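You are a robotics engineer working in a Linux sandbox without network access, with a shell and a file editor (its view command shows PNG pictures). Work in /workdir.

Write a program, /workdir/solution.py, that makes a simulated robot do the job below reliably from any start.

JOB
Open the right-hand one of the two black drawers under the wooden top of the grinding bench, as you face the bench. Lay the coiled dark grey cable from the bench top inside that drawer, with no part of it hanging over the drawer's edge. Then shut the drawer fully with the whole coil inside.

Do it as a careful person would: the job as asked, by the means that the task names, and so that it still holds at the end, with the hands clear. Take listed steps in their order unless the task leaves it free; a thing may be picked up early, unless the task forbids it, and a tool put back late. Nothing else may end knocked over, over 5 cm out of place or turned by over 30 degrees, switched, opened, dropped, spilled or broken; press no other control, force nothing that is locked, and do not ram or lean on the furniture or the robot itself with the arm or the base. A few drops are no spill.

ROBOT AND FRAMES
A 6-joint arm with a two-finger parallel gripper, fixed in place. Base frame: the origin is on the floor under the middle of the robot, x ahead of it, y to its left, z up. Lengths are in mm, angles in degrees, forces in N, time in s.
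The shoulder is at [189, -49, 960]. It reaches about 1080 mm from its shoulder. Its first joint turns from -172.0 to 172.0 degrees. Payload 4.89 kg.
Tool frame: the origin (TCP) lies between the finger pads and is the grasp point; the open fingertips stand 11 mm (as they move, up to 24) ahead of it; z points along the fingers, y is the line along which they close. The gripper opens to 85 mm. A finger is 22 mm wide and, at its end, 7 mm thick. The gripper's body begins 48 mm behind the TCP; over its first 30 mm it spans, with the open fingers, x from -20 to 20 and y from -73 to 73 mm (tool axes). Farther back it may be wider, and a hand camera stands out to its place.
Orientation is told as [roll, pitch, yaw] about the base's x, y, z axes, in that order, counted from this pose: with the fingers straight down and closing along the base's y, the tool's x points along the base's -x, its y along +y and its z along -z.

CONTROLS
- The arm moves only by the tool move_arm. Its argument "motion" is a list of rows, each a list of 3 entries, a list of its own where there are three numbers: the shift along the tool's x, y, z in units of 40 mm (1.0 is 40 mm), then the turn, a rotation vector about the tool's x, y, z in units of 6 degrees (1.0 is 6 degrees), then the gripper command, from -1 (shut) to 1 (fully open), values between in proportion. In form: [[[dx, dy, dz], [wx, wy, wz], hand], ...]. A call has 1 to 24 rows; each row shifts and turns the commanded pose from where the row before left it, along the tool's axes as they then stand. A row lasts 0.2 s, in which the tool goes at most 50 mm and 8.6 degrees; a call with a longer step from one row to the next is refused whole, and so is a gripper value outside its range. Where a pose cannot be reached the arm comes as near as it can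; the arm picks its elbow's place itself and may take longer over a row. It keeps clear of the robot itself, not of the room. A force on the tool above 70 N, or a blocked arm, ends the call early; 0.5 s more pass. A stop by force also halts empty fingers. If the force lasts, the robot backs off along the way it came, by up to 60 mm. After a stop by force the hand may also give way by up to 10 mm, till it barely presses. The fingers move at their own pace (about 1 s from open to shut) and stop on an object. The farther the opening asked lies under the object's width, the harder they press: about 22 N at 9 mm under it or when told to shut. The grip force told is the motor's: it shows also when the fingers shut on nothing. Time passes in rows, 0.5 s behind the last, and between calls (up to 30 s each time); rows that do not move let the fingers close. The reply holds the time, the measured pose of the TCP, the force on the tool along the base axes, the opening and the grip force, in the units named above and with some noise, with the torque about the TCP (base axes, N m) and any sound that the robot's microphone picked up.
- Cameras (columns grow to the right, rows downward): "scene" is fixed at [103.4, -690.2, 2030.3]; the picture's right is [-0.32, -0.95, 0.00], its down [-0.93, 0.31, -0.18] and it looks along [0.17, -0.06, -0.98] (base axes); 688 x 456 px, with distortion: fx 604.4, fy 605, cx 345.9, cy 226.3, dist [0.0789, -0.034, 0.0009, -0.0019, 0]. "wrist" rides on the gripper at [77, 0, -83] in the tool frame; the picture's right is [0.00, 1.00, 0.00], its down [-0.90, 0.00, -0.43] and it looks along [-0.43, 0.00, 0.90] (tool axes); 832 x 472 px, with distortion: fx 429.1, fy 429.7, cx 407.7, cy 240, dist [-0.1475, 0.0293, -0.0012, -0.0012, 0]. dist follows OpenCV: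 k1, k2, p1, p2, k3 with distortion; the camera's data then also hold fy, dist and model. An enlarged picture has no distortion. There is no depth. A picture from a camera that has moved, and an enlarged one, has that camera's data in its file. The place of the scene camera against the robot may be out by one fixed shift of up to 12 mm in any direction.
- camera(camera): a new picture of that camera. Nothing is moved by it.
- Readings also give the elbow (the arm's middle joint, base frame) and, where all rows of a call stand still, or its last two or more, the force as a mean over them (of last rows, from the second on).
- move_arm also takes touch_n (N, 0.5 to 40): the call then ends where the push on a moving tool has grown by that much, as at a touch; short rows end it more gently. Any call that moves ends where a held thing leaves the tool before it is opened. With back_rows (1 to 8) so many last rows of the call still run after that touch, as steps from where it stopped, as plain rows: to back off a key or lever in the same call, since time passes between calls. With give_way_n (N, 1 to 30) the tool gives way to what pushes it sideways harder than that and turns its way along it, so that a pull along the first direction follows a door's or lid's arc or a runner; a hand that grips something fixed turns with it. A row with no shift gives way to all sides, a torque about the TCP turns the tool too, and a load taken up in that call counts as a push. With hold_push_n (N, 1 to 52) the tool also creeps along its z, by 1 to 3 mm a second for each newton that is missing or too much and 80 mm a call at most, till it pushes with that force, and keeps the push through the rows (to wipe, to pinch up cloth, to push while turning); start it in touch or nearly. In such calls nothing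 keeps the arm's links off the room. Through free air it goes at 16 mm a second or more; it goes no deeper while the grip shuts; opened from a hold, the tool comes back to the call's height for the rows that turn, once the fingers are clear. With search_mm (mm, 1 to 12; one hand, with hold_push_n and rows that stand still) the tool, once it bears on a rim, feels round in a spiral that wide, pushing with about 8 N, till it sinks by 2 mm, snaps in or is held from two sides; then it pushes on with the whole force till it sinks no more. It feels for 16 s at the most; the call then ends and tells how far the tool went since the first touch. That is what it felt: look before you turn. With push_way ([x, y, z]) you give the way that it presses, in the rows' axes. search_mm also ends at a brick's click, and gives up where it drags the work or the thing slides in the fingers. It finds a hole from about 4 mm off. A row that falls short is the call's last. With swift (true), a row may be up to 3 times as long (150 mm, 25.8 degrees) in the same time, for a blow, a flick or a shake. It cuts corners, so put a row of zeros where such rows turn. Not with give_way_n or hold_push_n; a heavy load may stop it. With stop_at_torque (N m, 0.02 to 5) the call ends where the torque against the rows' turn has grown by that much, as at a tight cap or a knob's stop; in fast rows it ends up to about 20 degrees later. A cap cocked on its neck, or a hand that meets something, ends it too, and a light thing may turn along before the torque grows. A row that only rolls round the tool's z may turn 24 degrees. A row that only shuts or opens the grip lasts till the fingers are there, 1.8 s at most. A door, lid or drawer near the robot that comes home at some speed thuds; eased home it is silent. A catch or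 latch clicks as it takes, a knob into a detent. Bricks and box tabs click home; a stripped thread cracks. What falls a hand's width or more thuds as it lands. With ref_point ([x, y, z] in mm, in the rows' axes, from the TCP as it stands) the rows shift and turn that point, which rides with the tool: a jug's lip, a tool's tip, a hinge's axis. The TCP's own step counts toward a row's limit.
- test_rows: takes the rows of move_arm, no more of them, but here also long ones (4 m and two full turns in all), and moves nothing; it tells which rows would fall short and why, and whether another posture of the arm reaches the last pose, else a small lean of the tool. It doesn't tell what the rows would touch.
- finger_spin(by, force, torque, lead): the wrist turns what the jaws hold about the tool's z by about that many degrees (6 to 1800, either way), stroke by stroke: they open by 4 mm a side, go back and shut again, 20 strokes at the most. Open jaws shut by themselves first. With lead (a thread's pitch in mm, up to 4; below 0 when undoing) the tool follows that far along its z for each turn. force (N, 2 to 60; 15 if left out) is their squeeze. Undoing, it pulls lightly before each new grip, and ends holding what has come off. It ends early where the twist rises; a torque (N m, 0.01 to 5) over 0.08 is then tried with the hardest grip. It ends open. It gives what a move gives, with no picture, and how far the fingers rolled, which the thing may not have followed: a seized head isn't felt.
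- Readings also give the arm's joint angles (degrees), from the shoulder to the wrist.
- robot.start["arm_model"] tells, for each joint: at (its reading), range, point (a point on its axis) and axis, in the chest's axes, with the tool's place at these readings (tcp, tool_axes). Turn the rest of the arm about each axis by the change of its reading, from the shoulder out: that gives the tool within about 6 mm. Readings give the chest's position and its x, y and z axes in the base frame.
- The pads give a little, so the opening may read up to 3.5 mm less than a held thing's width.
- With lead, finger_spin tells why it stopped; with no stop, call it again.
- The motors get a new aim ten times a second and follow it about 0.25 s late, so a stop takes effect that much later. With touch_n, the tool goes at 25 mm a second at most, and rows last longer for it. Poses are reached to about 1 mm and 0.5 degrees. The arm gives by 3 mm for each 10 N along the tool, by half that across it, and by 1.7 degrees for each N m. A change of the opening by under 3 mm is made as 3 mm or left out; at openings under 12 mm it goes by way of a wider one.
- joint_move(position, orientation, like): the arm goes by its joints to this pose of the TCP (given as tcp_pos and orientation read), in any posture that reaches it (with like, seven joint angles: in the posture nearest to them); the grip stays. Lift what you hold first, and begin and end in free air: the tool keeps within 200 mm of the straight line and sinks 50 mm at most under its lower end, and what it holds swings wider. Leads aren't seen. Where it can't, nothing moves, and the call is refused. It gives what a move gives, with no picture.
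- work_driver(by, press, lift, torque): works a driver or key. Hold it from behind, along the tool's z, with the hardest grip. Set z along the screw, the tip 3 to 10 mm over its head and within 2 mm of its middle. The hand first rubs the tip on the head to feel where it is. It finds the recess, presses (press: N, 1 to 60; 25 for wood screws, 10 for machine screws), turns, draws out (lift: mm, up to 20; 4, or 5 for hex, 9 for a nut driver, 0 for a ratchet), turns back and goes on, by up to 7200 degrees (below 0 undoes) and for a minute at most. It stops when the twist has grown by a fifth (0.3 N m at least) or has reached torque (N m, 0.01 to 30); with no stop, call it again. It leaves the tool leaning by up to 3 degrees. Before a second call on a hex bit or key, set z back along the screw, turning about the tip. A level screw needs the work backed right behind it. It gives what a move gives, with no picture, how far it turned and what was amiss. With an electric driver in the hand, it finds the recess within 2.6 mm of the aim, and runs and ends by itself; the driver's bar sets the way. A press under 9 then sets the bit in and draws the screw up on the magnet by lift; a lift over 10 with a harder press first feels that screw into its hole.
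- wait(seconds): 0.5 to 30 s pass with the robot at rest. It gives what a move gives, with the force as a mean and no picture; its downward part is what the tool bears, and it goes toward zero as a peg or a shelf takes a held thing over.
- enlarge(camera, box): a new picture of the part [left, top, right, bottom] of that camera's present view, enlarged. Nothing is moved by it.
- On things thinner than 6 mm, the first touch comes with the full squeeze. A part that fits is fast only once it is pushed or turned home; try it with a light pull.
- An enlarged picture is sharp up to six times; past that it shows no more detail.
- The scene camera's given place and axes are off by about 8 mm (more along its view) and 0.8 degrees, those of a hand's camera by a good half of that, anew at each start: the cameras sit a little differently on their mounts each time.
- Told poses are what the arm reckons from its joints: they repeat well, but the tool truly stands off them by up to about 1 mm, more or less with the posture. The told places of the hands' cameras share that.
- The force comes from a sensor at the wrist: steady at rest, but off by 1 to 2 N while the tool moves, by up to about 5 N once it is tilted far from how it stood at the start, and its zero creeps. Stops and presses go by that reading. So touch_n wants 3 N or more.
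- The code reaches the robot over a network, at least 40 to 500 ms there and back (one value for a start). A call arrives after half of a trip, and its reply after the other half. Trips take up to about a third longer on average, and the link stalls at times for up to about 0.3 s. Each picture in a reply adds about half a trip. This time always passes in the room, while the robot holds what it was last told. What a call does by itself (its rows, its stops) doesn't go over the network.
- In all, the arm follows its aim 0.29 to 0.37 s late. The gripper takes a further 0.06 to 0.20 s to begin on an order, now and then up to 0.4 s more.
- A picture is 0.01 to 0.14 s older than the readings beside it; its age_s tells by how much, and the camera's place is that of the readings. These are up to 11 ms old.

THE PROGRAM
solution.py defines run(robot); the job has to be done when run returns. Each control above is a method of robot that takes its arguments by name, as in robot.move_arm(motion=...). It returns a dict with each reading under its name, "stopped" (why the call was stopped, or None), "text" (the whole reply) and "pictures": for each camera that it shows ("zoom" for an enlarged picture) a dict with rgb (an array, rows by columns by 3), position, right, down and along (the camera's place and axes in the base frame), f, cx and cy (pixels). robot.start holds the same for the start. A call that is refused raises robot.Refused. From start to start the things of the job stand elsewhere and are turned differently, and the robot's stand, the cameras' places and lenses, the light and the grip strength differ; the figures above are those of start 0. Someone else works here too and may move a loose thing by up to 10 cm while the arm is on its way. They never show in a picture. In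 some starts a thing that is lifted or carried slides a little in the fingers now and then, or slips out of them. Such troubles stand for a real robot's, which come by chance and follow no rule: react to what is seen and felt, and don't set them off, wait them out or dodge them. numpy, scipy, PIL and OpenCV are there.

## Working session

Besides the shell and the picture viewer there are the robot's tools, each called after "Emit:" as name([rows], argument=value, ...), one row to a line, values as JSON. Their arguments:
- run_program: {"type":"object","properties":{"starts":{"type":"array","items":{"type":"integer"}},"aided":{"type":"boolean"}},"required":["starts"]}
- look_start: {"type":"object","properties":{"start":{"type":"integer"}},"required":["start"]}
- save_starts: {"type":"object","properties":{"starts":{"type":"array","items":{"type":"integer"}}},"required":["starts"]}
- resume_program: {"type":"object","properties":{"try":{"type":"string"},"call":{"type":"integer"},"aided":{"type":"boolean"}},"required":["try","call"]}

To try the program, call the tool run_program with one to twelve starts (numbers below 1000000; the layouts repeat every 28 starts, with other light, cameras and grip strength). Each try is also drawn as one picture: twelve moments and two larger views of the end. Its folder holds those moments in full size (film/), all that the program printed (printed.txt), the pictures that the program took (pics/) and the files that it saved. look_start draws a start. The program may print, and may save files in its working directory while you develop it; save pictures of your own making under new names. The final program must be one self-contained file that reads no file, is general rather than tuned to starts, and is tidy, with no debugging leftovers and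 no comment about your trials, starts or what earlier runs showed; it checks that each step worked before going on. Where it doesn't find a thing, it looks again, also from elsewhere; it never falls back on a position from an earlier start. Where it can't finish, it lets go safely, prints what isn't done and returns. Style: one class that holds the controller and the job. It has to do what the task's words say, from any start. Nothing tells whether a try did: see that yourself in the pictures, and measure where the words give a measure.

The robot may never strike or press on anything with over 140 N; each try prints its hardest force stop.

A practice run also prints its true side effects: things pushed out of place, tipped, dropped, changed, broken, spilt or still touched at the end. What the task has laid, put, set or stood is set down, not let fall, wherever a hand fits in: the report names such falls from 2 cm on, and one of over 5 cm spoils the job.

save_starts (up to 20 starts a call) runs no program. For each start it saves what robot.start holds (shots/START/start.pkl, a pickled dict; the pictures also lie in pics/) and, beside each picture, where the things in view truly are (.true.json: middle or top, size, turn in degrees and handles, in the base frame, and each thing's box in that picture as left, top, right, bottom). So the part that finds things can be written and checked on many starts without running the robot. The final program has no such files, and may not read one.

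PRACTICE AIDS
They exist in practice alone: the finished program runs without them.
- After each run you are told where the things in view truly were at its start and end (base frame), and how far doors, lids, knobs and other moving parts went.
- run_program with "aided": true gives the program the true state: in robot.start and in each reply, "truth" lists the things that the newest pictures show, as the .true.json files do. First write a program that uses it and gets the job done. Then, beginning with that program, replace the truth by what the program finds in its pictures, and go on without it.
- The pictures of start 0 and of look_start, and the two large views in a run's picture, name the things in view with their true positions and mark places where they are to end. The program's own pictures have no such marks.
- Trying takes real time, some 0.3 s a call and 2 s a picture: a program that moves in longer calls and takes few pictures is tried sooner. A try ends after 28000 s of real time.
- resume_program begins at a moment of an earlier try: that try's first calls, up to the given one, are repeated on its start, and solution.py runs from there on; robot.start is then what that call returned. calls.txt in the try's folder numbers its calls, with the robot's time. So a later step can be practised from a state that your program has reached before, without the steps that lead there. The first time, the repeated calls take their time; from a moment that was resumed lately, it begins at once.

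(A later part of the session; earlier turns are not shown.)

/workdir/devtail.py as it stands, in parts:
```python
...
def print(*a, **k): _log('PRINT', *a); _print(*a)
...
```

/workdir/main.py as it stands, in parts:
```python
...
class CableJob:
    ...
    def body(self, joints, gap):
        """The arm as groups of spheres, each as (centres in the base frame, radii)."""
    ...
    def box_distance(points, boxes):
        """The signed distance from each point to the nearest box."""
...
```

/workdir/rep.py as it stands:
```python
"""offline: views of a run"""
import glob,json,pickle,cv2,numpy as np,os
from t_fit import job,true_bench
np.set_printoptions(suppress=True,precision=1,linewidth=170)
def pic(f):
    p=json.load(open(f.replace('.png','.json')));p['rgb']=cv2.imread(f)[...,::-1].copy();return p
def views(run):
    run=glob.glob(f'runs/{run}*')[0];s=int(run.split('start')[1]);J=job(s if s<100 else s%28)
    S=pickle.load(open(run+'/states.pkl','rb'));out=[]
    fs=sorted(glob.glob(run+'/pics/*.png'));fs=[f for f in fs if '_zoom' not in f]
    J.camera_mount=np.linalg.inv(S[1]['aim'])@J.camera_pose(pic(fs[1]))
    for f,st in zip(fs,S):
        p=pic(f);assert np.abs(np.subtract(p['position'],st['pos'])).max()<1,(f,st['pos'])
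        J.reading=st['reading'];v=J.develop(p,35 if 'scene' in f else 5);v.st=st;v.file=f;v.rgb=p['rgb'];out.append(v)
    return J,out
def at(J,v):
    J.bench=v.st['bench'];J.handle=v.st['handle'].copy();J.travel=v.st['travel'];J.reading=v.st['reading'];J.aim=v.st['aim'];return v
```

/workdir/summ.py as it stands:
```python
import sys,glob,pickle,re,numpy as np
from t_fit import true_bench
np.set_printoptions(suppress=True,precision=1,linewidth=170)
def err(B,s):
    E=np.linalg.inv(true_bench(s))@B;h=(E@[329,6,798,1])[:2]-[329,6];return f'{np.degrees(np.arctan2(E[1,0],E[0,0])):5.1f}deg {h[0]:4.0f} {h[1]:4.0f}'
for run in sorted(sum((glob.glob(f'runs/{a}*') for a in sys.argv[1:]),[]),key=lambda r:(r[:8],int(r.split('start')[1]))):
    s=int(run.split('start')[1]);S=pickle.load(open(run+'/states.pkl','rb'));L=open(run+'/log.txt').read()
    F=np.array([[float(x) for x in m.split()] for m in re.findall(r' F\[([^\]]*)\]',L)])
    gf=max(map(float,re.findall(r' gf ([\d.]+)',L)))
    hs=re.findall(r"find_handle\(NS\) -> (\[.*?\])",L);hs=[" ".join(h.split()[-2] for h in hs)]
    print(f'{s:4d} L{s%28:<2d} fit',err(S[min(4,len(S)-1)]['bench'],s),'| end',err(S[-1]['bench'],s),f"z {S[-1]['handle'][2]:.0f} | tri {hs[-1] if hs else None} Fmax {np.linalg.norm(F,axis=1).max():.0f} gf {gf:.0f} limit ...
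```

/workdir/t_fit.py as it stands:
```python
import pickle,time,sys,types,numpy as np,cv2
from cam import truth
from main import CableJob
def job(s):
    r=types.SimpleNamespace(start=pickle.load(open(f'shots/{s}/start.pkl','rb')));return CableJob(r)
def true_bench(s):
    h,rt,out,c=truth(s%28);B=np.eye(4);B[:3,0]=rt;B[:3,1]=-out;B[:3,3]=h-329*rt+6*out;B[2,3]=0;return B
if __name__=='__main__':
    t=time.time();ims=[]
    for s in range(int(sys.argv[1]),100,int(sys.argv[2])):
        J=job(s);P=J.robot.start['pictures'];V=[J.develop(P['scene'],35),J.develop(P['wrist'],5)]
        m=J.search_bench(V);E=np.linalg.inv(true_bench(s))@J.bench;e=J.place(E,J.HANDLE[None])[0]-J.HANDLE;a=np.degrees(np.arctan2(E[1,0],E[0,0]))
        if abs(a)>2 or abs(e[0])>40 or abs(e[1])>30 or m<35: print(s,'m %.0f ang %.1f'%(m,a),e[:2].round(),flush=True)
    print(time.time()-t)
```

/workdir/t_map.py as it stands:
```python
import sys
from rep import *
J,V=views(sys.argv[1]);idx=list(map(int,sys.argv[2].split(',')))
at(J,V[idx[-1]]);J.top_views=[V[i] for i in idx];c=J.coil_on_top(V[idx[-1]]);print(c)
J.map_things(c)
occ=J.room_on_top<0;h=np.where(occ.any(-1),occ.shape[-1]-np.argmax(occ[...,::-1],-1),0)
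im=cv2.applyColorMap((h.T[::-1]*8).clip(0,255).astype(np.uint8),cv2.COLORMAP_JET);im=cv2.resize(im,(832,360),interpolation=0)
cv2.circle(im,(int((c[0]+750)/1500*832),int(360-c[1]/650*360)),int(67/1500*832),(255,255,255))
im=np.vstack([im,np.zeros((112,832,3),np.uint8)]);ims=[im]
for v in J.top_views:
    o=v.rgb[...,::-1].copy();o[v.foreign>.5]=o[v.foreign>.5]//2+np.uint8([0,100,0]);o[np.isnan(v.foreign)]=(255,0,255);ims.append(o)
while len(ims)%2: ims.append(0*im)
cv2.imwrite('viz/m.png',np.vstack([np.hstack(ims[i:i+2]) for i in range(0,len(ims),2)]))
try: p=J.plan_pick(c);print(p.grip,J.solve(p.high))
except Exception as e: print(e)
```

Emit:
run_program(starts=[0,4,5,9,11,12,13,15,18,20,21,23])

```text
start 0: the program ran to its end; ended at 150 s after 65 calls; force stops 0; side effects: none; picture: runs/017_start0/film.png
truly, at the start (base frame, mm): right grinding bench drawer middle [431.0, -967.0, 778.0], slid to 0.0 (shut 0.0, open 415.0); coiled grey lead middle [399.0, -870.0, 911.0], turned -107.0 degrees
truly, at the end (base frame, mm): right grinding bench drawer middle [431.0, -967.0, 778.0], slid to 0.0 (shut 0.0, open 415.0); masking tape middle [578.0, -719.0, 912.0], turned 45.0 degrees
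truly, parts that move: right grinding bench drawer slides from 0 (shut) to 415 (open) mm: 0 at the start, 0 to 288.3 on the way, 0 at the end
The coil lies in the right-hand drawer, and the drawer is shut.

start 4: the program ran to its end; ended at 148 s after 72 calls; force stops 0; side effects: none; picture: runs/017_start4/film.png
truly, at the start (base frame, mm): right grinding bench drawer middle [229.0, 988.0, 778.0], slid to 0.0 (shut 0.0, open 415.0); coiled grey lead middle [57.0, 867.0, 911.0], turned -48.0 degrees
truly, at the end (base frame, mm): right grinding bench drawer middle [229.0, 988.0, 778.0], slid to -0.0 (shut 0.0, open 415.0); cordless drill middle [404.0, 1052.0, 1011.0], turned -160.0 degrees
truly, parts that move: right grinding bench drawer slides from 0 (shut) to 415 (open) mm: 0 at the start, 0 to 285.7 on the way, -0 at the end
The coil lies in the right-hand drawer, and the drawer is shut.

start 5: the program ran to its end; ended at 161 s after 72 calls; force stops 0; side effects: none; picture: runs/017_start5/film.png
truly, at the start (base frame, mm): right grinding bench drawer middle [171.0, -988.0, 778.0], slid to 0.0 (shut 0.0, open 415.0); coiled grey lead middle [220.0, -911.0, 911.0], turned 94.0 degrees
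truly, at the end (base frame, mm): right grinding bench drawer middle [171.0, -988.0, 778.0], slid to 0.0 (shut 0.0, open 415.0); masking tape middle [420.0, -950.0, 912.0], turned 0.0 degrees
truly, parts that move: right grinding bench drawer slides from 0 (shut) to 415 (open) mm: 0 at the start, 0 to 285.6 on the way, 0 at the end
The coil lies in the right-hand drawer, and the drawer is shut.

start 9: the program ran to its end; ended at 166 s after 74 calls; force stops 0; side effects: none; picture: runs/017_start9/film.png
truly, at the start (base frame, mm): right grinding bench drawer middle [431.0, -896.0, 778.0], slid to 0.0 (shut 0.0, open 415.0); coiled grey lead middle [450.0, -795.0, 911.0], turned 14.0 degrees
truly, at the end (base frame, mm): right grinding bench drawer middle [431.0, -896.0, 778.0], slid to -0.0 (shut 0.0, open 415.0); cordless drill middle [352.0, -1065.0, 1011.0], turned 65.0 degrees
truly, parts that move: right grinding bench drawer slides from 0 (shut) to 415 (open) mm: 0 at the start, 0 to 287.2 on the way, -0 at the end
The coil lies in the right-hand drawer, and the drawer is shut.

start 11: the program ran to its end; ended at 163 s after 68 calls; force stops 0; side effects: none; picture: runs/017_start11/film.png
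truly, at the start (base frame, mm): right grinding bench drawer middle [790.0, 325.0, 778.0], slid to 0.0 (shut 0.0, open 415.0); coiled grey lead middle [834.0, 443.0, 911.0], turned -117.0 degrees; masking tape middle [603.0, 457.0, 912.0], turned 135.0 degrees; cordless drill middle [959.0, 246.0, 1011.0], turned 155.0 degrees
truly, at the end (base frame, mm): right grinding bench drawer middle [790.0, 325.0, 778.0], slid to 0.0 (shut 0.0, open 415.0); masking tape middle [603.0, 457.0, 912.0], turned 135.0 degrees
truly, parts that move: right grinding bench drawer slides from 0 (shut) to 415 (open) mm: 0 at the start, 0 to 287 on the way, 0 at the end
The coil lies in the right-hand drawer, and the drawer is shut.

start 12: the program ran to its end; ended at 177 s after 84 calls; force stops 0; side effects: none; picture: runs/017_start12/film.png
truly, at the start (base frame, mm): right grinding bench drawer middle [608.0, -578.0, 778.0], slid to 0.0 (shut 0.0, open 415.0); coiled grey lead middle [730.0, -626.0, 911.0], turned -105.0 degrees; cordless drill middle [528.0, -746.0, 1011.0], turned 65.0 degrees
truly, at the end (base frame, mm): right grinding bench drawer middle [608.0, -578.0, 778.0], slid to 0.0 (shut 0.0, open 415.0); masking tape middle [812.0, -388.0, 912.0], turned 45.0 degrees; cordless drill middle [528.0, -746.0, 1011.0], turned 65.0 degrees
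truly, parts that move: right grinding bench drawer slides from 0 (shut) to 415 (open) mm: 0 at the start, 0 to 288.8 on the way, 0 at the end
The coil lies in the right-hand drawer, and the drawer is shut.

start 13: the program ran to its end; ended at 189 s after 75 calls; force stops 0; side effects: none; picture: runs/017_start13/film.png
truly, at the start (base frame, mm): right grinding bench drawer middle [466.0, -932.0, 778.0], slid to 0.0 (shut 0.0, open 415.0); coiled grey lead middle [590.0, -826.0, 911.0], turned 100.0 degrees
truly, at the end (base frame, mm): right grinding bench drawer middle [466.0, -932.0, 778.0], slid to 0.0 (shut 0.0, open 415.0)
truly, parts that move: right grinding bench drawer slides from 0 (shut) to 415 (open) mm: 0 at the start, 0 to 286.6 on the way, 0 at the end
The coil lies in the right-hand drawer, and the drawer is shut.

start 15: the program ran to its end; ended at 159 s after 70 calls; force stops 0; side effects: none; picture: runs/017_start15/film.png
truly, at the start (base frame, mm): right grinding bench drawer middle [678.0, -507.0, 778.0], slid to 0.0 (shut 0.0, open 415.0); coiled grey lead middle [813.0, -491.0, 911.0], turned -2.0 degrees
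truly, at the end (base frame, mm): right grinding bench drawer middle [678.0, -507.0, 778.0], slid to -0.0 (shut 0.0, open 415.0)
truly, parts that move: right grinding bench drawer slides from 0 (shut) to 415 (open) mm: 0 at the start, 0 to 261.5 on the way, -0 at the end
Trouble while trying to open the drawer: the drawer does not run freely.
The coil lies in the right-hand drawer, and the drawer is shut.

start 18: the program ran to its end; ended at 158 s after 70 calls; force stops 0; side effects: none; picture: runs/017_start18/film.png
truly, at the start (base frame, mm): right grinding bench drawer middle [820.0, -649.0, 778.0], slid to 0.0 (shut 0.0, open 415.0); coiled grey lead middle [703.0, -613.0, 911.0], turned 138.0 degrees
truly, at the end (base frame, mm): right grinding bench drawer middle [820.0, -649.0, 778.0], slid to -0.0 (shut 0.0, open 415.0); masking tape middle [963.0, -398.0, 912.0], turned 45.0 degrees; cordless drill middle [740.0, -817.0, 1011.0], turned 65.0 degrees
truly, parts that move: right grinding bench drawer slides from 0 (shut) to 415 (open) mm: 0 at the start, 0 to 285.5 on the way, -0 at the end
The coil lies in the right-hand drawer, and the drawer is shut.

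start 20: the program ran to its end; ended at 157 s after 71 calls; force stops 0; side effects: none; picture: runs/017_start20/film.png
truly, at the start (base frame, mm): right grinding bench drawer middle [719.0, 396.0, 778.0], slid to 0.0 (shut 0.0, open 415.0); coiled grey lead middle [875.0, 596.0, 911.0], turned 70.0 degrees
truly, at the end (base frame, mm): right grinding bench drawer middle [719.0, 396.0, 778.0], slid to 0.0 (shut 0.0, open 415.0)
truly, parts that move: right grinding bench drawer slides from 0 (shut) to 415 (open) mm: 0 at the start, 0 to 287.2 on the way, 0 at the end
Trouble while trying to lay the coil in it: no clear way leads to the coil.
The coil lies in the right-hand drawer, and the drawer is shut.

start 21: the program ran to its end; ended at 200 s after 81 calls; force stops 0; side effects: none; picture: runs/017_start21/film.png
truly, at the start (base frame, mm): right grinding bench drawer middle [396.0, -861.0, 778.0], slid to 0.0 (shut 0.0, open 415.0); coiled grey lead middle [340.0, -753.0, 911.0], turned 115.0 degrees
truly, at the end (base frame, mm): right grinding bench drawer middle [396.0, -861.0, 778.0], slid to 0.0 (shut 0.0, open 415.0); masking tape middle [510.0, -581.0, 912.0], turned 45.0 degrees
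truly, parts that move: right grinding bench drawer slides from 0 (shut) to 415 (open) mm: 0 at the start, 0 to 288.1 on the way, 0 at the end
Trouble while trying to shut it: no clear way leads to the drawer.
The coil lies in the right-hand drawer, and the drawer is shut.

start 23: the program ran to its end; ended at 175 s after 70 calls; force stops 0; side effects: none; picture: runs/017_start23/film.png
truly, at the start (base frame, mm): right grinding bench drawer middle [838.0, -179.0, 778.0], slid to 0.0 (shut 0.0, open 415.0); coiled grey lead middle [1044.0, -107.0, 911.0], turned 148.0 degrees
truly, at the end (base frame, mm): right grinding bench drawer middle [838.0, -179.0, 778.0], slid to 0.0 (shut 0.0, open 415.0); cordless drill middle [902.0, -354.0, 1011.0], turned 110.0 degrees
truly, parts that move: right grinding bench drawer slides from 0 (shut) to 415 (open) mm: 0 at the start, 0 to 288 on the way, 0 at the end
The coil lies in the right-hand drawer, and the drawer is shut.
```

```bash
cd /workdir && python3 summ.py 017; grep -B8 -m1 "  ! " runs/017_start15/log.txt | cut -c1-220; echo; grep -B8 -m1 "  ! " runs/017_start20/log.txt | cut -c1-220; echo; grep -B6 -A12 -m1 "  ! " runs/017_start21/log.txt | cut -c1-200; grep -h "plan_pick\|coil_in_drawer" runs/017*/log.txt | cut -c1-150
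```

```text
   0 L0  fit  -0.2deg   -2    1 | end  -0.2deg   -2    1 z 798 | tri 798. -0.5 -1. Fmax 10 gf 22 limit 0 exc 0
   4 L4  fit  -0.0deg    5    1 | end  -0.0deg    5    1 z 798 | tri 798. -9.5 -9. Fmax 9 gf 40 limit 0 exc 0
   5 L5  fit  -0.2deg   -3    2 | end  -0.2deg   -3    2 z 799 | tri 798. 799. 799. Fmax 12 gf 45 limit 0 exc 0
   9 L9  fit   0.2deg    4    2 | end   0.2deg    4    2 z 798 | tri 798. -12.5 -12.5 Fmax 12 gf 24 limit 0 exc 0
  11 L11 fit  -0.1deg   -4    1 | end  -0.1deg   -4    1 z 798 | tri 798. -0.5 -0.5 Fmax 8 gf 34 limit 0 exc 0
  12 L12 fit  -0.3deg   -4    0 | end  -0.3deg   -4    0 z 798 | tri 798. 10.5 10. Fmax 9 gf 42 limit 0 exc 0
  13 L13 fit   0.1deg    1    2 | end   0.1deg    1    2 z 798 | tri 798. -6. -5.5 Fmax 8 gf 29 limit 0 exc 0
  15 L15 fit  -0.2deg   -1    1 | end  -0.2deg   -1    1 z 798 | tri 798. -1. -1. Fmax 7 gf 35 limit 0 exc 2
  18 L18 fit   0.6deg   -2    1 | end   0.6deg   -2    1 z 799 | tri 798. 2.5 2.5 Fmax 9 gf 26 limit 0 exc 0
  20 L20 fit  -0.9deg    0    2 | end  -0.9deg    0    2 z 798 | tri 798. 3.5 4. Fmax 9 gf 45 limit 0 exc 2
  21 L21 fit   0.1deg   -6    1 | end   0.1deg   -6    1 z 798 | tri 798. -3. -2.5 Fmax 8 gf 28 limit 0 exc 2
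  23 L23 fit   0.4deg    0    1 | end   0.4deg    0    1 z 799 | tri 798. -8.5 -9. Fmax 6 gf 21 limit 0 exc 0
  = slide_drawer([ 78. -20.   1.   0.], 62.14) -> None  [0.0s] travel 62.1
#15 t37 move_arm 1  p[327.7 -59.5 799.6] F[0.9 1.3 0.9] op 29.7 gf 0.2 q[-40  66 125 268 115  92]
#16 t40 move_arm 14 {'touch_n': 12} p[327.5 -60.5 801.5] F[0.4 1.  1.3] op 29.7 gf 0.0 q[-35  48 128 224 128  98]
#17 t42 move_arm 1  p[327.4 -59.9 801.9] F[0.6 3.1 4.5] op 11.6 gf 34.7 q[-35  48 128 224 128  98]
  = change_grip([ 78. -20.   1.   0.], [ 52. -30.   1.   0.]) -> None  [0.0s] travel 62.1
#18 t46 move_arm 8 {'touch_n': 25} p[ 327.7 -134.7  802.3] F[0.3 6.4 2.8] op 11.6 gf 34.5 q[-33  47 138 233 129 100]
#19 t50 move_arm 8 {'touch_n': 25} p[ 327.9 -210.7  802.3] F[1.6 5.7 1.2] op 11.6 gf 34.6 q[-30  50 148 243 131 102]
#20 t52 move_arm 8 {'touch_n': 25} p[ 328.1 -261.2  802.2] F[ 0.7  6.2 -0.1] op 11.6 gf 34.3 q[-27  54 154 250 134 106] TXT out of reach, approached as far as the arm can: row 6 (row 6: the arm would meet the robot's bod
  ! slide_drawer: RuntimeError the drawer does not run freely

  = coil_on_top(NS) -> [291.9 438.5 911. ]  [0.0s] travel 290.0
#28 t65 move_arm 7  p[  92.3  135.3 1293. ] F[-0.3 -1.1 -1.2] op 84.8 gf 0.1 q[ 44  35  24  64 109  10]
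#29 camera {'camera': 'wrist'}
  = look_at([260, 340, 900.00], 580, 32, -30.88) -> NS  [0.1s] travel 290.0
  = ring_search(NS, arr(472, 832), [-750.00, -20], [750.00, 650.00], 911.00, fn) -> [[291. 439. 911.], 0.94]  [0.0s] travel 290.0
  = coil_on_top(NS) -> [289.8 439.2 911. ]  [0.0s] travel 290.0
  = map_things([289.8 439.2 911. ]) -> None  [0.1s] travel 290.0
  = plan_pick([289.8 439.2 911. ], None) -> NS grip [228.   1.  48.] c [289.8 439.2 911. ] drop [ 382.1 -161.5  772.4]  [0.3s] travel 290.0
  ! hover_over_coil: RuntimeError no clear way leads to the coil

#60 t150 move_arm 8 {'touch_n': 25} p[213.6 -80.5 853.8] F[ 4.9 -5.7  1.7] op 22.0 gf 27.8 q[ -80   29   98  127   90 -126]
  = slide_drawer([   0.    0.   -1. -110.], 135.00) -> None  [0.0s] travel 135.0
#61 t152 move_arm 1  p[213.6 -80.4 853.8] F[-0.4 -0.4  0.4] op 49.6 gf 0.0 q[ -80   29   98  127   90 -126]
#62 t154 move_arm 4  p[212.  -78.2 901.8] F[-0.1 -0.3 -0.8] op 49.6 gf 0.1 q[ -80   25   96  121   90 -125]
  = leave_drawer() -> None  [0.0s] travel 135.0
  = drawer_legs([0.00, 60.00, 100.00]) -> [[[78.  0.  1.  0.], 106.07], [[78.  0.  1.  0.], 0.00]]  [0.3s] travel 135.0
  ! take_drawer: RuntimeError no clear way leads to the drawer
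  ! shut_drawer: RuntimeError no clear way leads to the drawer
PRINT Trouble while trying to shut it: no clear way leads to the drawer.
  = let_go() -> None  [0.0s] travel 135.0
#63 t158 move_arm 1  p[212.  -78.2 901.8] F[ 0.1 -0.1 -0.7] op 85.2 gf 0.0 q[ -80   25   96  121   90 -125]
#64 t161 move_arm 13  p[ 321.6  -88.7 1131. ] F[ 0.4 -1.   0.5] op 85.2 gf 0.0 q[-86  31  50  72  98 -40]
#65 camera {'camera': 'wrist'}
  = look_at([323.58, -46.50, 800], 440, 13) -> NS  [0.1s] travel 135.0
  = drawer_travel(NS) -> 142.00  [0.0s] travel 135.0
  = drawer_legs([0.00, 60.00, 100.00]) -> [[[78.  0.  1.  0.], 106.07], [[78.  0.  1.  0.], 0.00]]  [0.3s] travel 135.0
#66 t167 move_arm 22  p[ 551.2 -126.6  944. ] F[-0.9  0.6 -1.4] op 36.3 gf 0.0 q[-119   48   94  194   29   43]
#67 t169 move_arm 3  p[ 504.9 -166.8  920.6] F[-1.1  1.2 -1.2] op 36.3 gf 0.1 q[-122   51  101  211   21   52]
#68 t171 move_arm 6  p[ 321.7 -181.3  810.4] F[-1.1  0.8 -0.8] op 36.3 gf 0.0 q[-119   60  123  235   20   54]
  = plan_pick([288.5  95.7 911. ], None) -> NS grip [120.  -1.   8.] c [288.5  95.7 911. ] drop [ 273.9 -123.2  773.3]  [0.2s] travel 290.0
  = coil_in_drawer(NS) -> [ 326.9 -122.   757.8]  [0.0s] travel 290.0
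  = plan_pick([278.1 300.2 911. ], None) -> NS grip [120.   1.   0.] c [278.1 300.2 911. ] drop [280.3 -93.  772.1]  [0.3s] travel 290.0
  = coil_in_drawer(NS) -> [ 319.8 -128.   757.9]  [0.0s] travel 290.0
  = plan_pick([280.5 316.  911. ], None) -> NS grip [120.  -1.  32.] c [280.5 316.  911. ] drop [ 278.2 -144.4  773.9]  [0.2s] travel 290.0
  = coil_in_drawer(NS) -> [235.4 -95.  757.5]  [0.0s] travel 290.0
  = plan_pick([166.5 194.1 911. ], None) -> NS grip [132.  -1.  24.] c [166.5 194.1 911. ] drop [181.8 -93.7 775.5]  [0.2s] travel 290.0
  = plan_pick([163.4 208.9 911. ], [132.  -1.  24.]) -> NS grip [132.  -1.  24.] c [163.4 208.9 911. ] drop [181.8 -93.7 775.5]  [0.2s] travel 290.0
  = coil_in_drawer(NS) -> [ 234.8 -107.   758.8]  [0.0s] travel 290.0
  = plan_pick([224.8 269.5 911. ], None) -> NS grip [132.  -1.  32.] c [224.8 269.5 911. ] drop [ 287.7 -139.9  775.5]  [0.3s] travel 263.2
  = coil_in_drawer(NS) -> [ 237.9 -104.2  759.1]  [0.0s] travel 263.2
  = plan_pick([388.4  82.3 911. ], None) -> NS grip [144.   1.   0.] c [388.4  82.3 911. ] drop [367.6 -93.  773.7]  [0.3s] travel 290.0
  = coil_in_drawer(NS) -> [ 413.1 -125.   759.5]  [0.0s] travel 290.0
  = plan_pick([289.8 439.2 911. ], None) -> NS grip [228.   1.  48.] c [289.8 439.2 911. ] drop [ 382.1 -161.5  772.4]  [0.3s] travel 290.0
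  = plan_pick([290.2 438.9 911. ], None) -> NS grip [96. -1. 48.] c [290.2 438.9 911. ] drop [ 195.8 -161.5  772.4]  [0.8s] travel 290.0
  = coil_in_drawer(NS) -> [ 144.9 -119.   758. ]  [0.0s] travel 290.0
  = plan_pick([287.6  71.  911. ], None) -> NS grip [60.  1.  0.] c [287.6  71.  911. ] drop [277.  -93.  774.2]  [0.3s] travel 290.0
  = coil_in_drawer(NS) -> [ 319.5 -122.   760. ]  [0.0s] travel 290.0
  = plan_pick([256.3 384.3 911. ], None) -> NS grip [204.   1.  32.] c [256.3 384.3 911. ] drop [ 290.9 -144.4  775.6]  [0.3s] travel 290.0
  = plan_pick([268.7 402.3 911. ], [204.   1.  32.]) -> NS grip [96. -1. 40.] c [268.7 402.3 911. ] drop [ 187.1 -142.9  774.8]  [0.3s] travel 290.0
  = plan_pick([257.  405.8 911. ], [96. -1. 40.]) -> NS grip [96. -1. 40.] c [257.  405.8 911. ] drop [ 277.1 -152.9  774.8]  [0.2s] travel 290.0
  = coil_in_drawer(NS) -> [ 228.7 -128.   759.2]  [0.0s] travel 290.0
  = plan_pick([153.1  52.4 911. ], None) -> NS grip [252.  -1.   0.] c [153.1  52.4 911. ] drop [197.7 -93.  772.9]  [0.3s] travel 290.0
  = coil_in_drawer(NS) -> [ 146.2 -134.   758.7]  [0.0s] travel 290.0
  = plan_pick([278.8 102.6 911. ], None) -> NS grip [192.  -1.   0.] c [278.8 102.6 911. ] drop [ 281.9 -129.   773.4]  [0.3s] travel 290.0
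  = coil_in_drawer(NS) -> [ 330.4 -107.   759.2]  [0.0s] travel 290.0
  = plan_pick([243.9 113.1 911. ], None) -> NS grip [96.  1.  0.] c [243.9 113.1 911. ] drop [189.7 -93.  772.2]  [0.3s] travel 290.0
  = coil_in_drawer(NS) -> [ 241.2 -134.   758. ]  [0.0s] travel 290.0
```

```bash
cd /workdir && cat > t_dbg.py <<'E'
from rep import *
J,V=views('017_start15');at(J,V[5])
for q in ([-27,54,154,250,134,106],[-26,56,157,254,135,108],[-30,50,148,243,131,102]):
    q=np.array(q,float);B=J.body(q,12)
    print(q,{n:round(float((J.box_distance(c,J.STAND[:1])-r).min())) for n,(c,r) in B.items()})
    print({a+'-'+b:round(float((np.linalg.norm(B[a][0][:,None]-B[b][0],axis=-1)-B[a][1][:,None]-B[b][1]).min())) for a,b in (('wrist','upper'),('flange','upper'),('hand','upper'),('hand','fore'),('flange','fore'))})
    print(B['fore'][0][1],B['wrist'][0])
E
python3 t_dbg.py; grep "^#20" runs/017_start15/log.txt | cut -c100-500; timeout 100 python3 t_map.py 017_start20 2,3,5,6
```

```text
[-27.  54. 154. 250. 134. 106.] {'upper': 82, 'fore': 16, 'wrist': 31, 'flange': 127, 'hand': 113, 'pads': 146}
{'wrist-upper': 67, 'flange-upper': 53, 'hand-upper': 147, 'hand-fore': 31, 'flange-fore': 25}
[197.8 -81.6 863.7] [[233.7 -11.2 863.7]
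 [253.3  51.8 853.7]
 [296.3  29.9 897.1]]
[-26.  56. 157. 254. 135. 108.] {'upper': 82, 'fore': 21, 'wrist': 22, 'flange': 115, 'hand': 94, 'pads': 126}
{'wrist-upper': 47, 'flange-upper': 31, 'hand-upper': 127, 'hand-fore': 25, 'flange-fore': 19}
[180.4 -70.  868.9] [[215.    1.1 868.9]
 [233.4  64.4 859.1]
 [277.4  42.9 901.7]]
[-30.  50. 148. 243. 131. 102.] {'upper': 82, 'fore': 23, 'wrist': 53, 'flange': 158, 'hand': 150, 'pads': 187}
{'wrist-upper': 107, 'flange-upper': 87, 'hand-upper': 184, 'hand-fore': 40, 'flange-fore': 34}
[ 232.  -111.   860.4] [[271.5 -42.6 860.4]
 [294.9  19.  849.8]
 [334.7  -3.9 895.7]]
 54 154 250 134 106] TXT out of reach, approached as far as the arm can: row 6 (row 6: the arm would meet the robot's body; short by 7.0 mm and 0.0 degrees)
[289.8 439.2 911. ]
[228.   1.  48.] [  32.4   53.3   55.4  152.5  112.  -158.7]
```

View /workdir/viz/m.png

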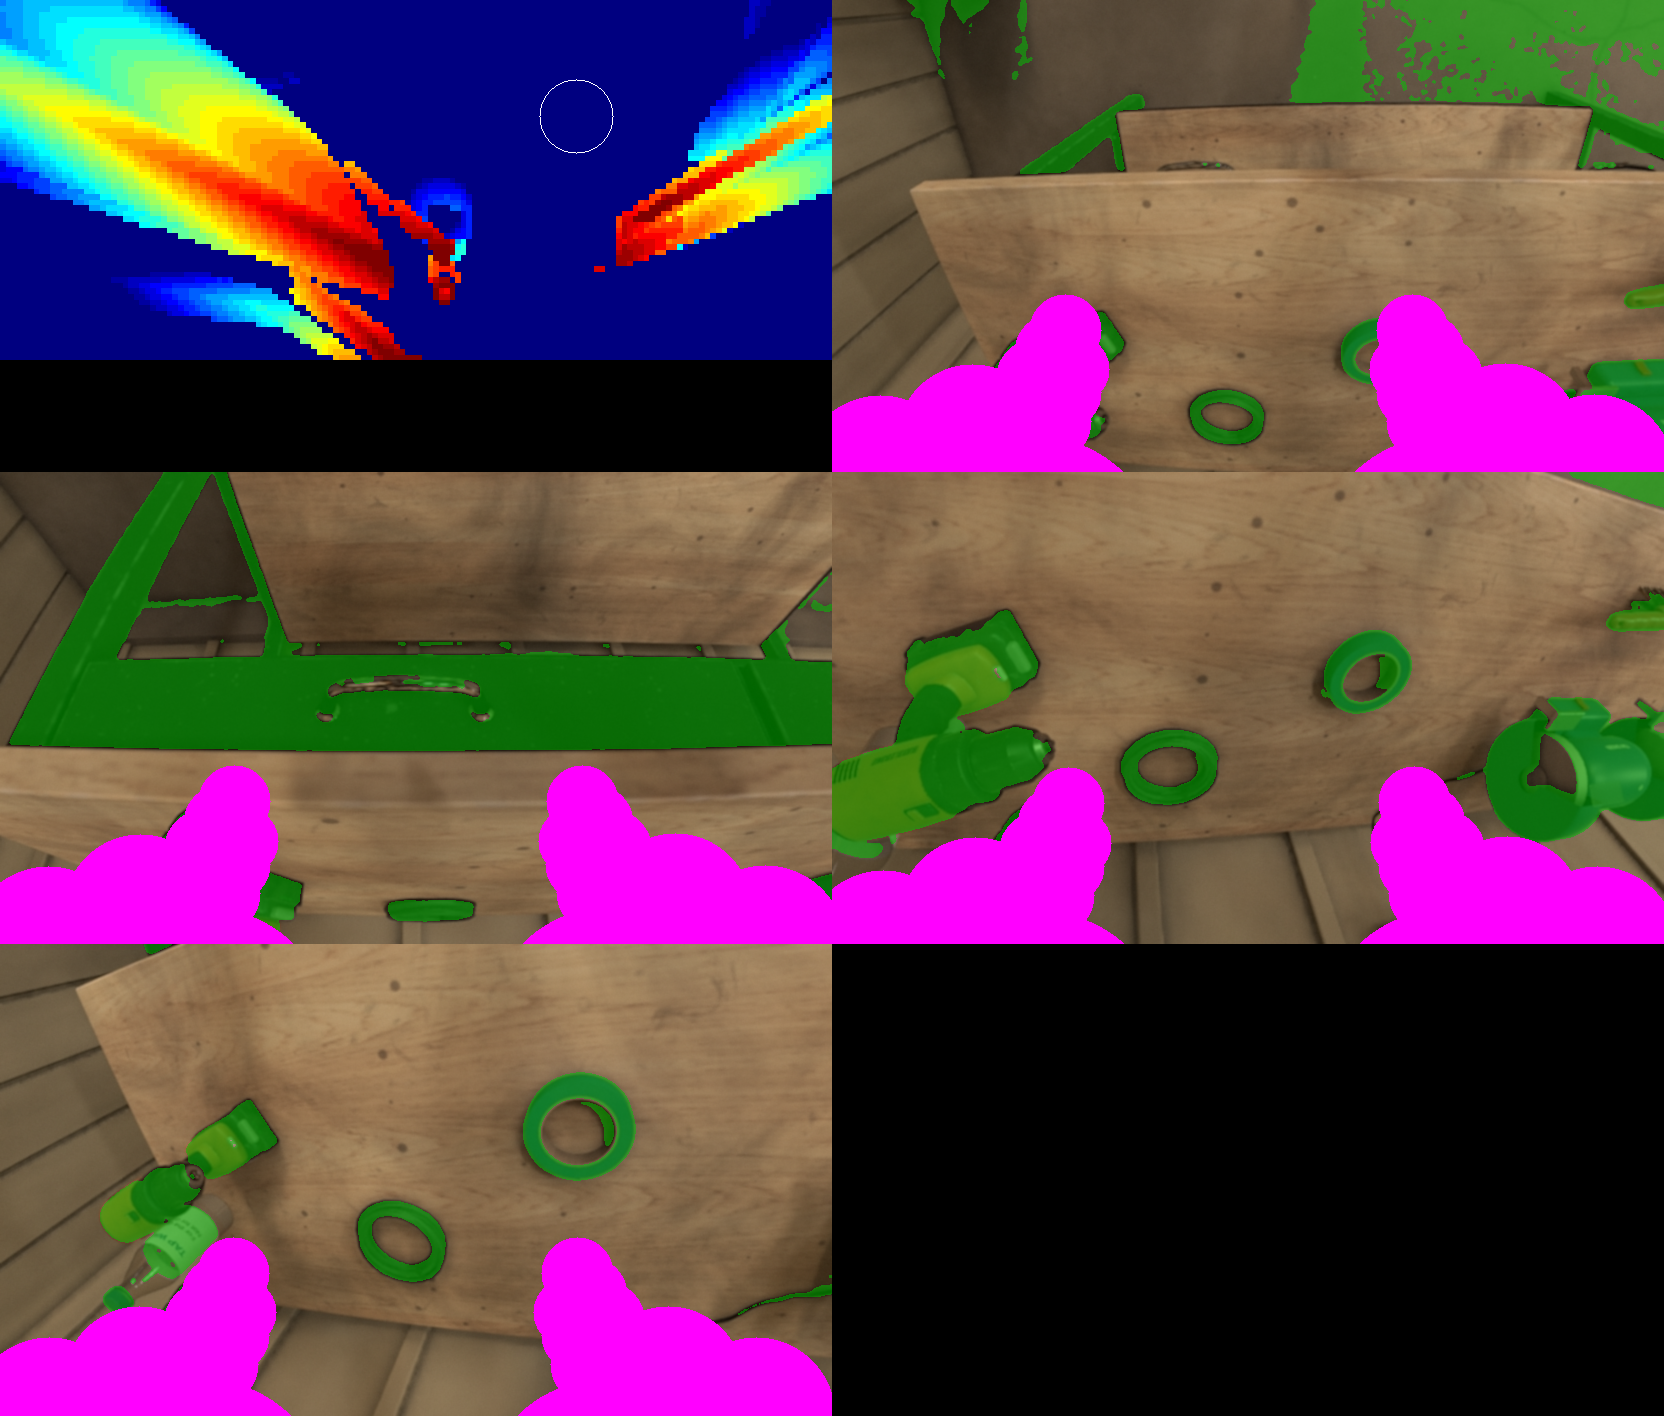

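```bash
cd /workdir && cat > t_dbg.py <<'E'
from rep import *
import re
J=job(3);Q=[];N=[]
for f in glob.glob('runs/01[6-9]*/log.txt')+glob.glob('runs/0[2-9]*/log.txt'):
    for l in open(f):
        m=re.search(r'op ([\d.]+) gf [\d.]+ q\[([^\]]*)\]',l)
        if m: Q.append([float(x) for x in m[2].split()]);N.append(f[5:-8]+(' REFUSED' if 'reach' in l else ''))
Q=np.array(Q);B=J.body(Q,30)
D={}
for n,(c,r) in B.items():
    D[n+'-plate']=(J.box_distance(c,J.STAND[:1])-r).min(-1);D[n+'-pole']=(J.box_distance(c,J.STAND[1:])-r).min(-1)
for a,b in (('wrist','upper'),('flange','upper'),('hand','upper'),('hand','fore'),('flange','fore')):
    D[a+'-'+b]=(np.linalg.norm(B[a][0][:,:,None]-B[b][0][:,None],axis=-1)-B[a][1][:,None]-B[b][1]).min((1,2))
for k,d in D.items():
    o=np.argsort(d)[:4]
    if d[o[0]]<60: print(k,[(int(d[i]),N[i]) for i in o])
E
python3 t_dbg.py
```

```text
upper-pole [(15, '016_start0'), (20, '017_start21'), (30, '017_start21'), (47, '016_start0')]
fore-plate [(12, '017_start23'), (14, '017_start21'), (15, '017_start15 REFUSED'), (15, '017_start15')]
fore-pole [(7, '016_start12'), (7, '016_start12'), (8, '017_start13'), (8, '017_start13')]
wrist-plate [(13, '017_start12'), (14, '017_start12'), (14, '017_start12'), (14, '017_start12')]
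flange-plate [(55, '017_start12'), (55, '017_start12'), (60, '016_start8'), (61, '016_start8')]
hand-plate [(22, '016_start12'), (24, '016_start12'), (25, '016_start12'), (25, '016_start12')]
wrist-upper [(16, '017_start23'), (16, '017_start23'), (23, '017_start23'), (23, '017_start23')]
flange-upper [(50, '016_start12'), (52, '017_start15'), (52, '017_start15'), (52, '017_start15')]
hand-upper [(37, '016_start12'), (40, '017_start20'), (40, '017_start20'), (44, '017_start20')]
hand-fore [(31, '017_start15 REFUSED'), (31, '017_start15'), (31, '017_start15'), (31, '017_start15')]
flange-fore [(18, '016_start12'), (19, '017_start12'), (19, '017_start12'), (19, '017_start12')]
```

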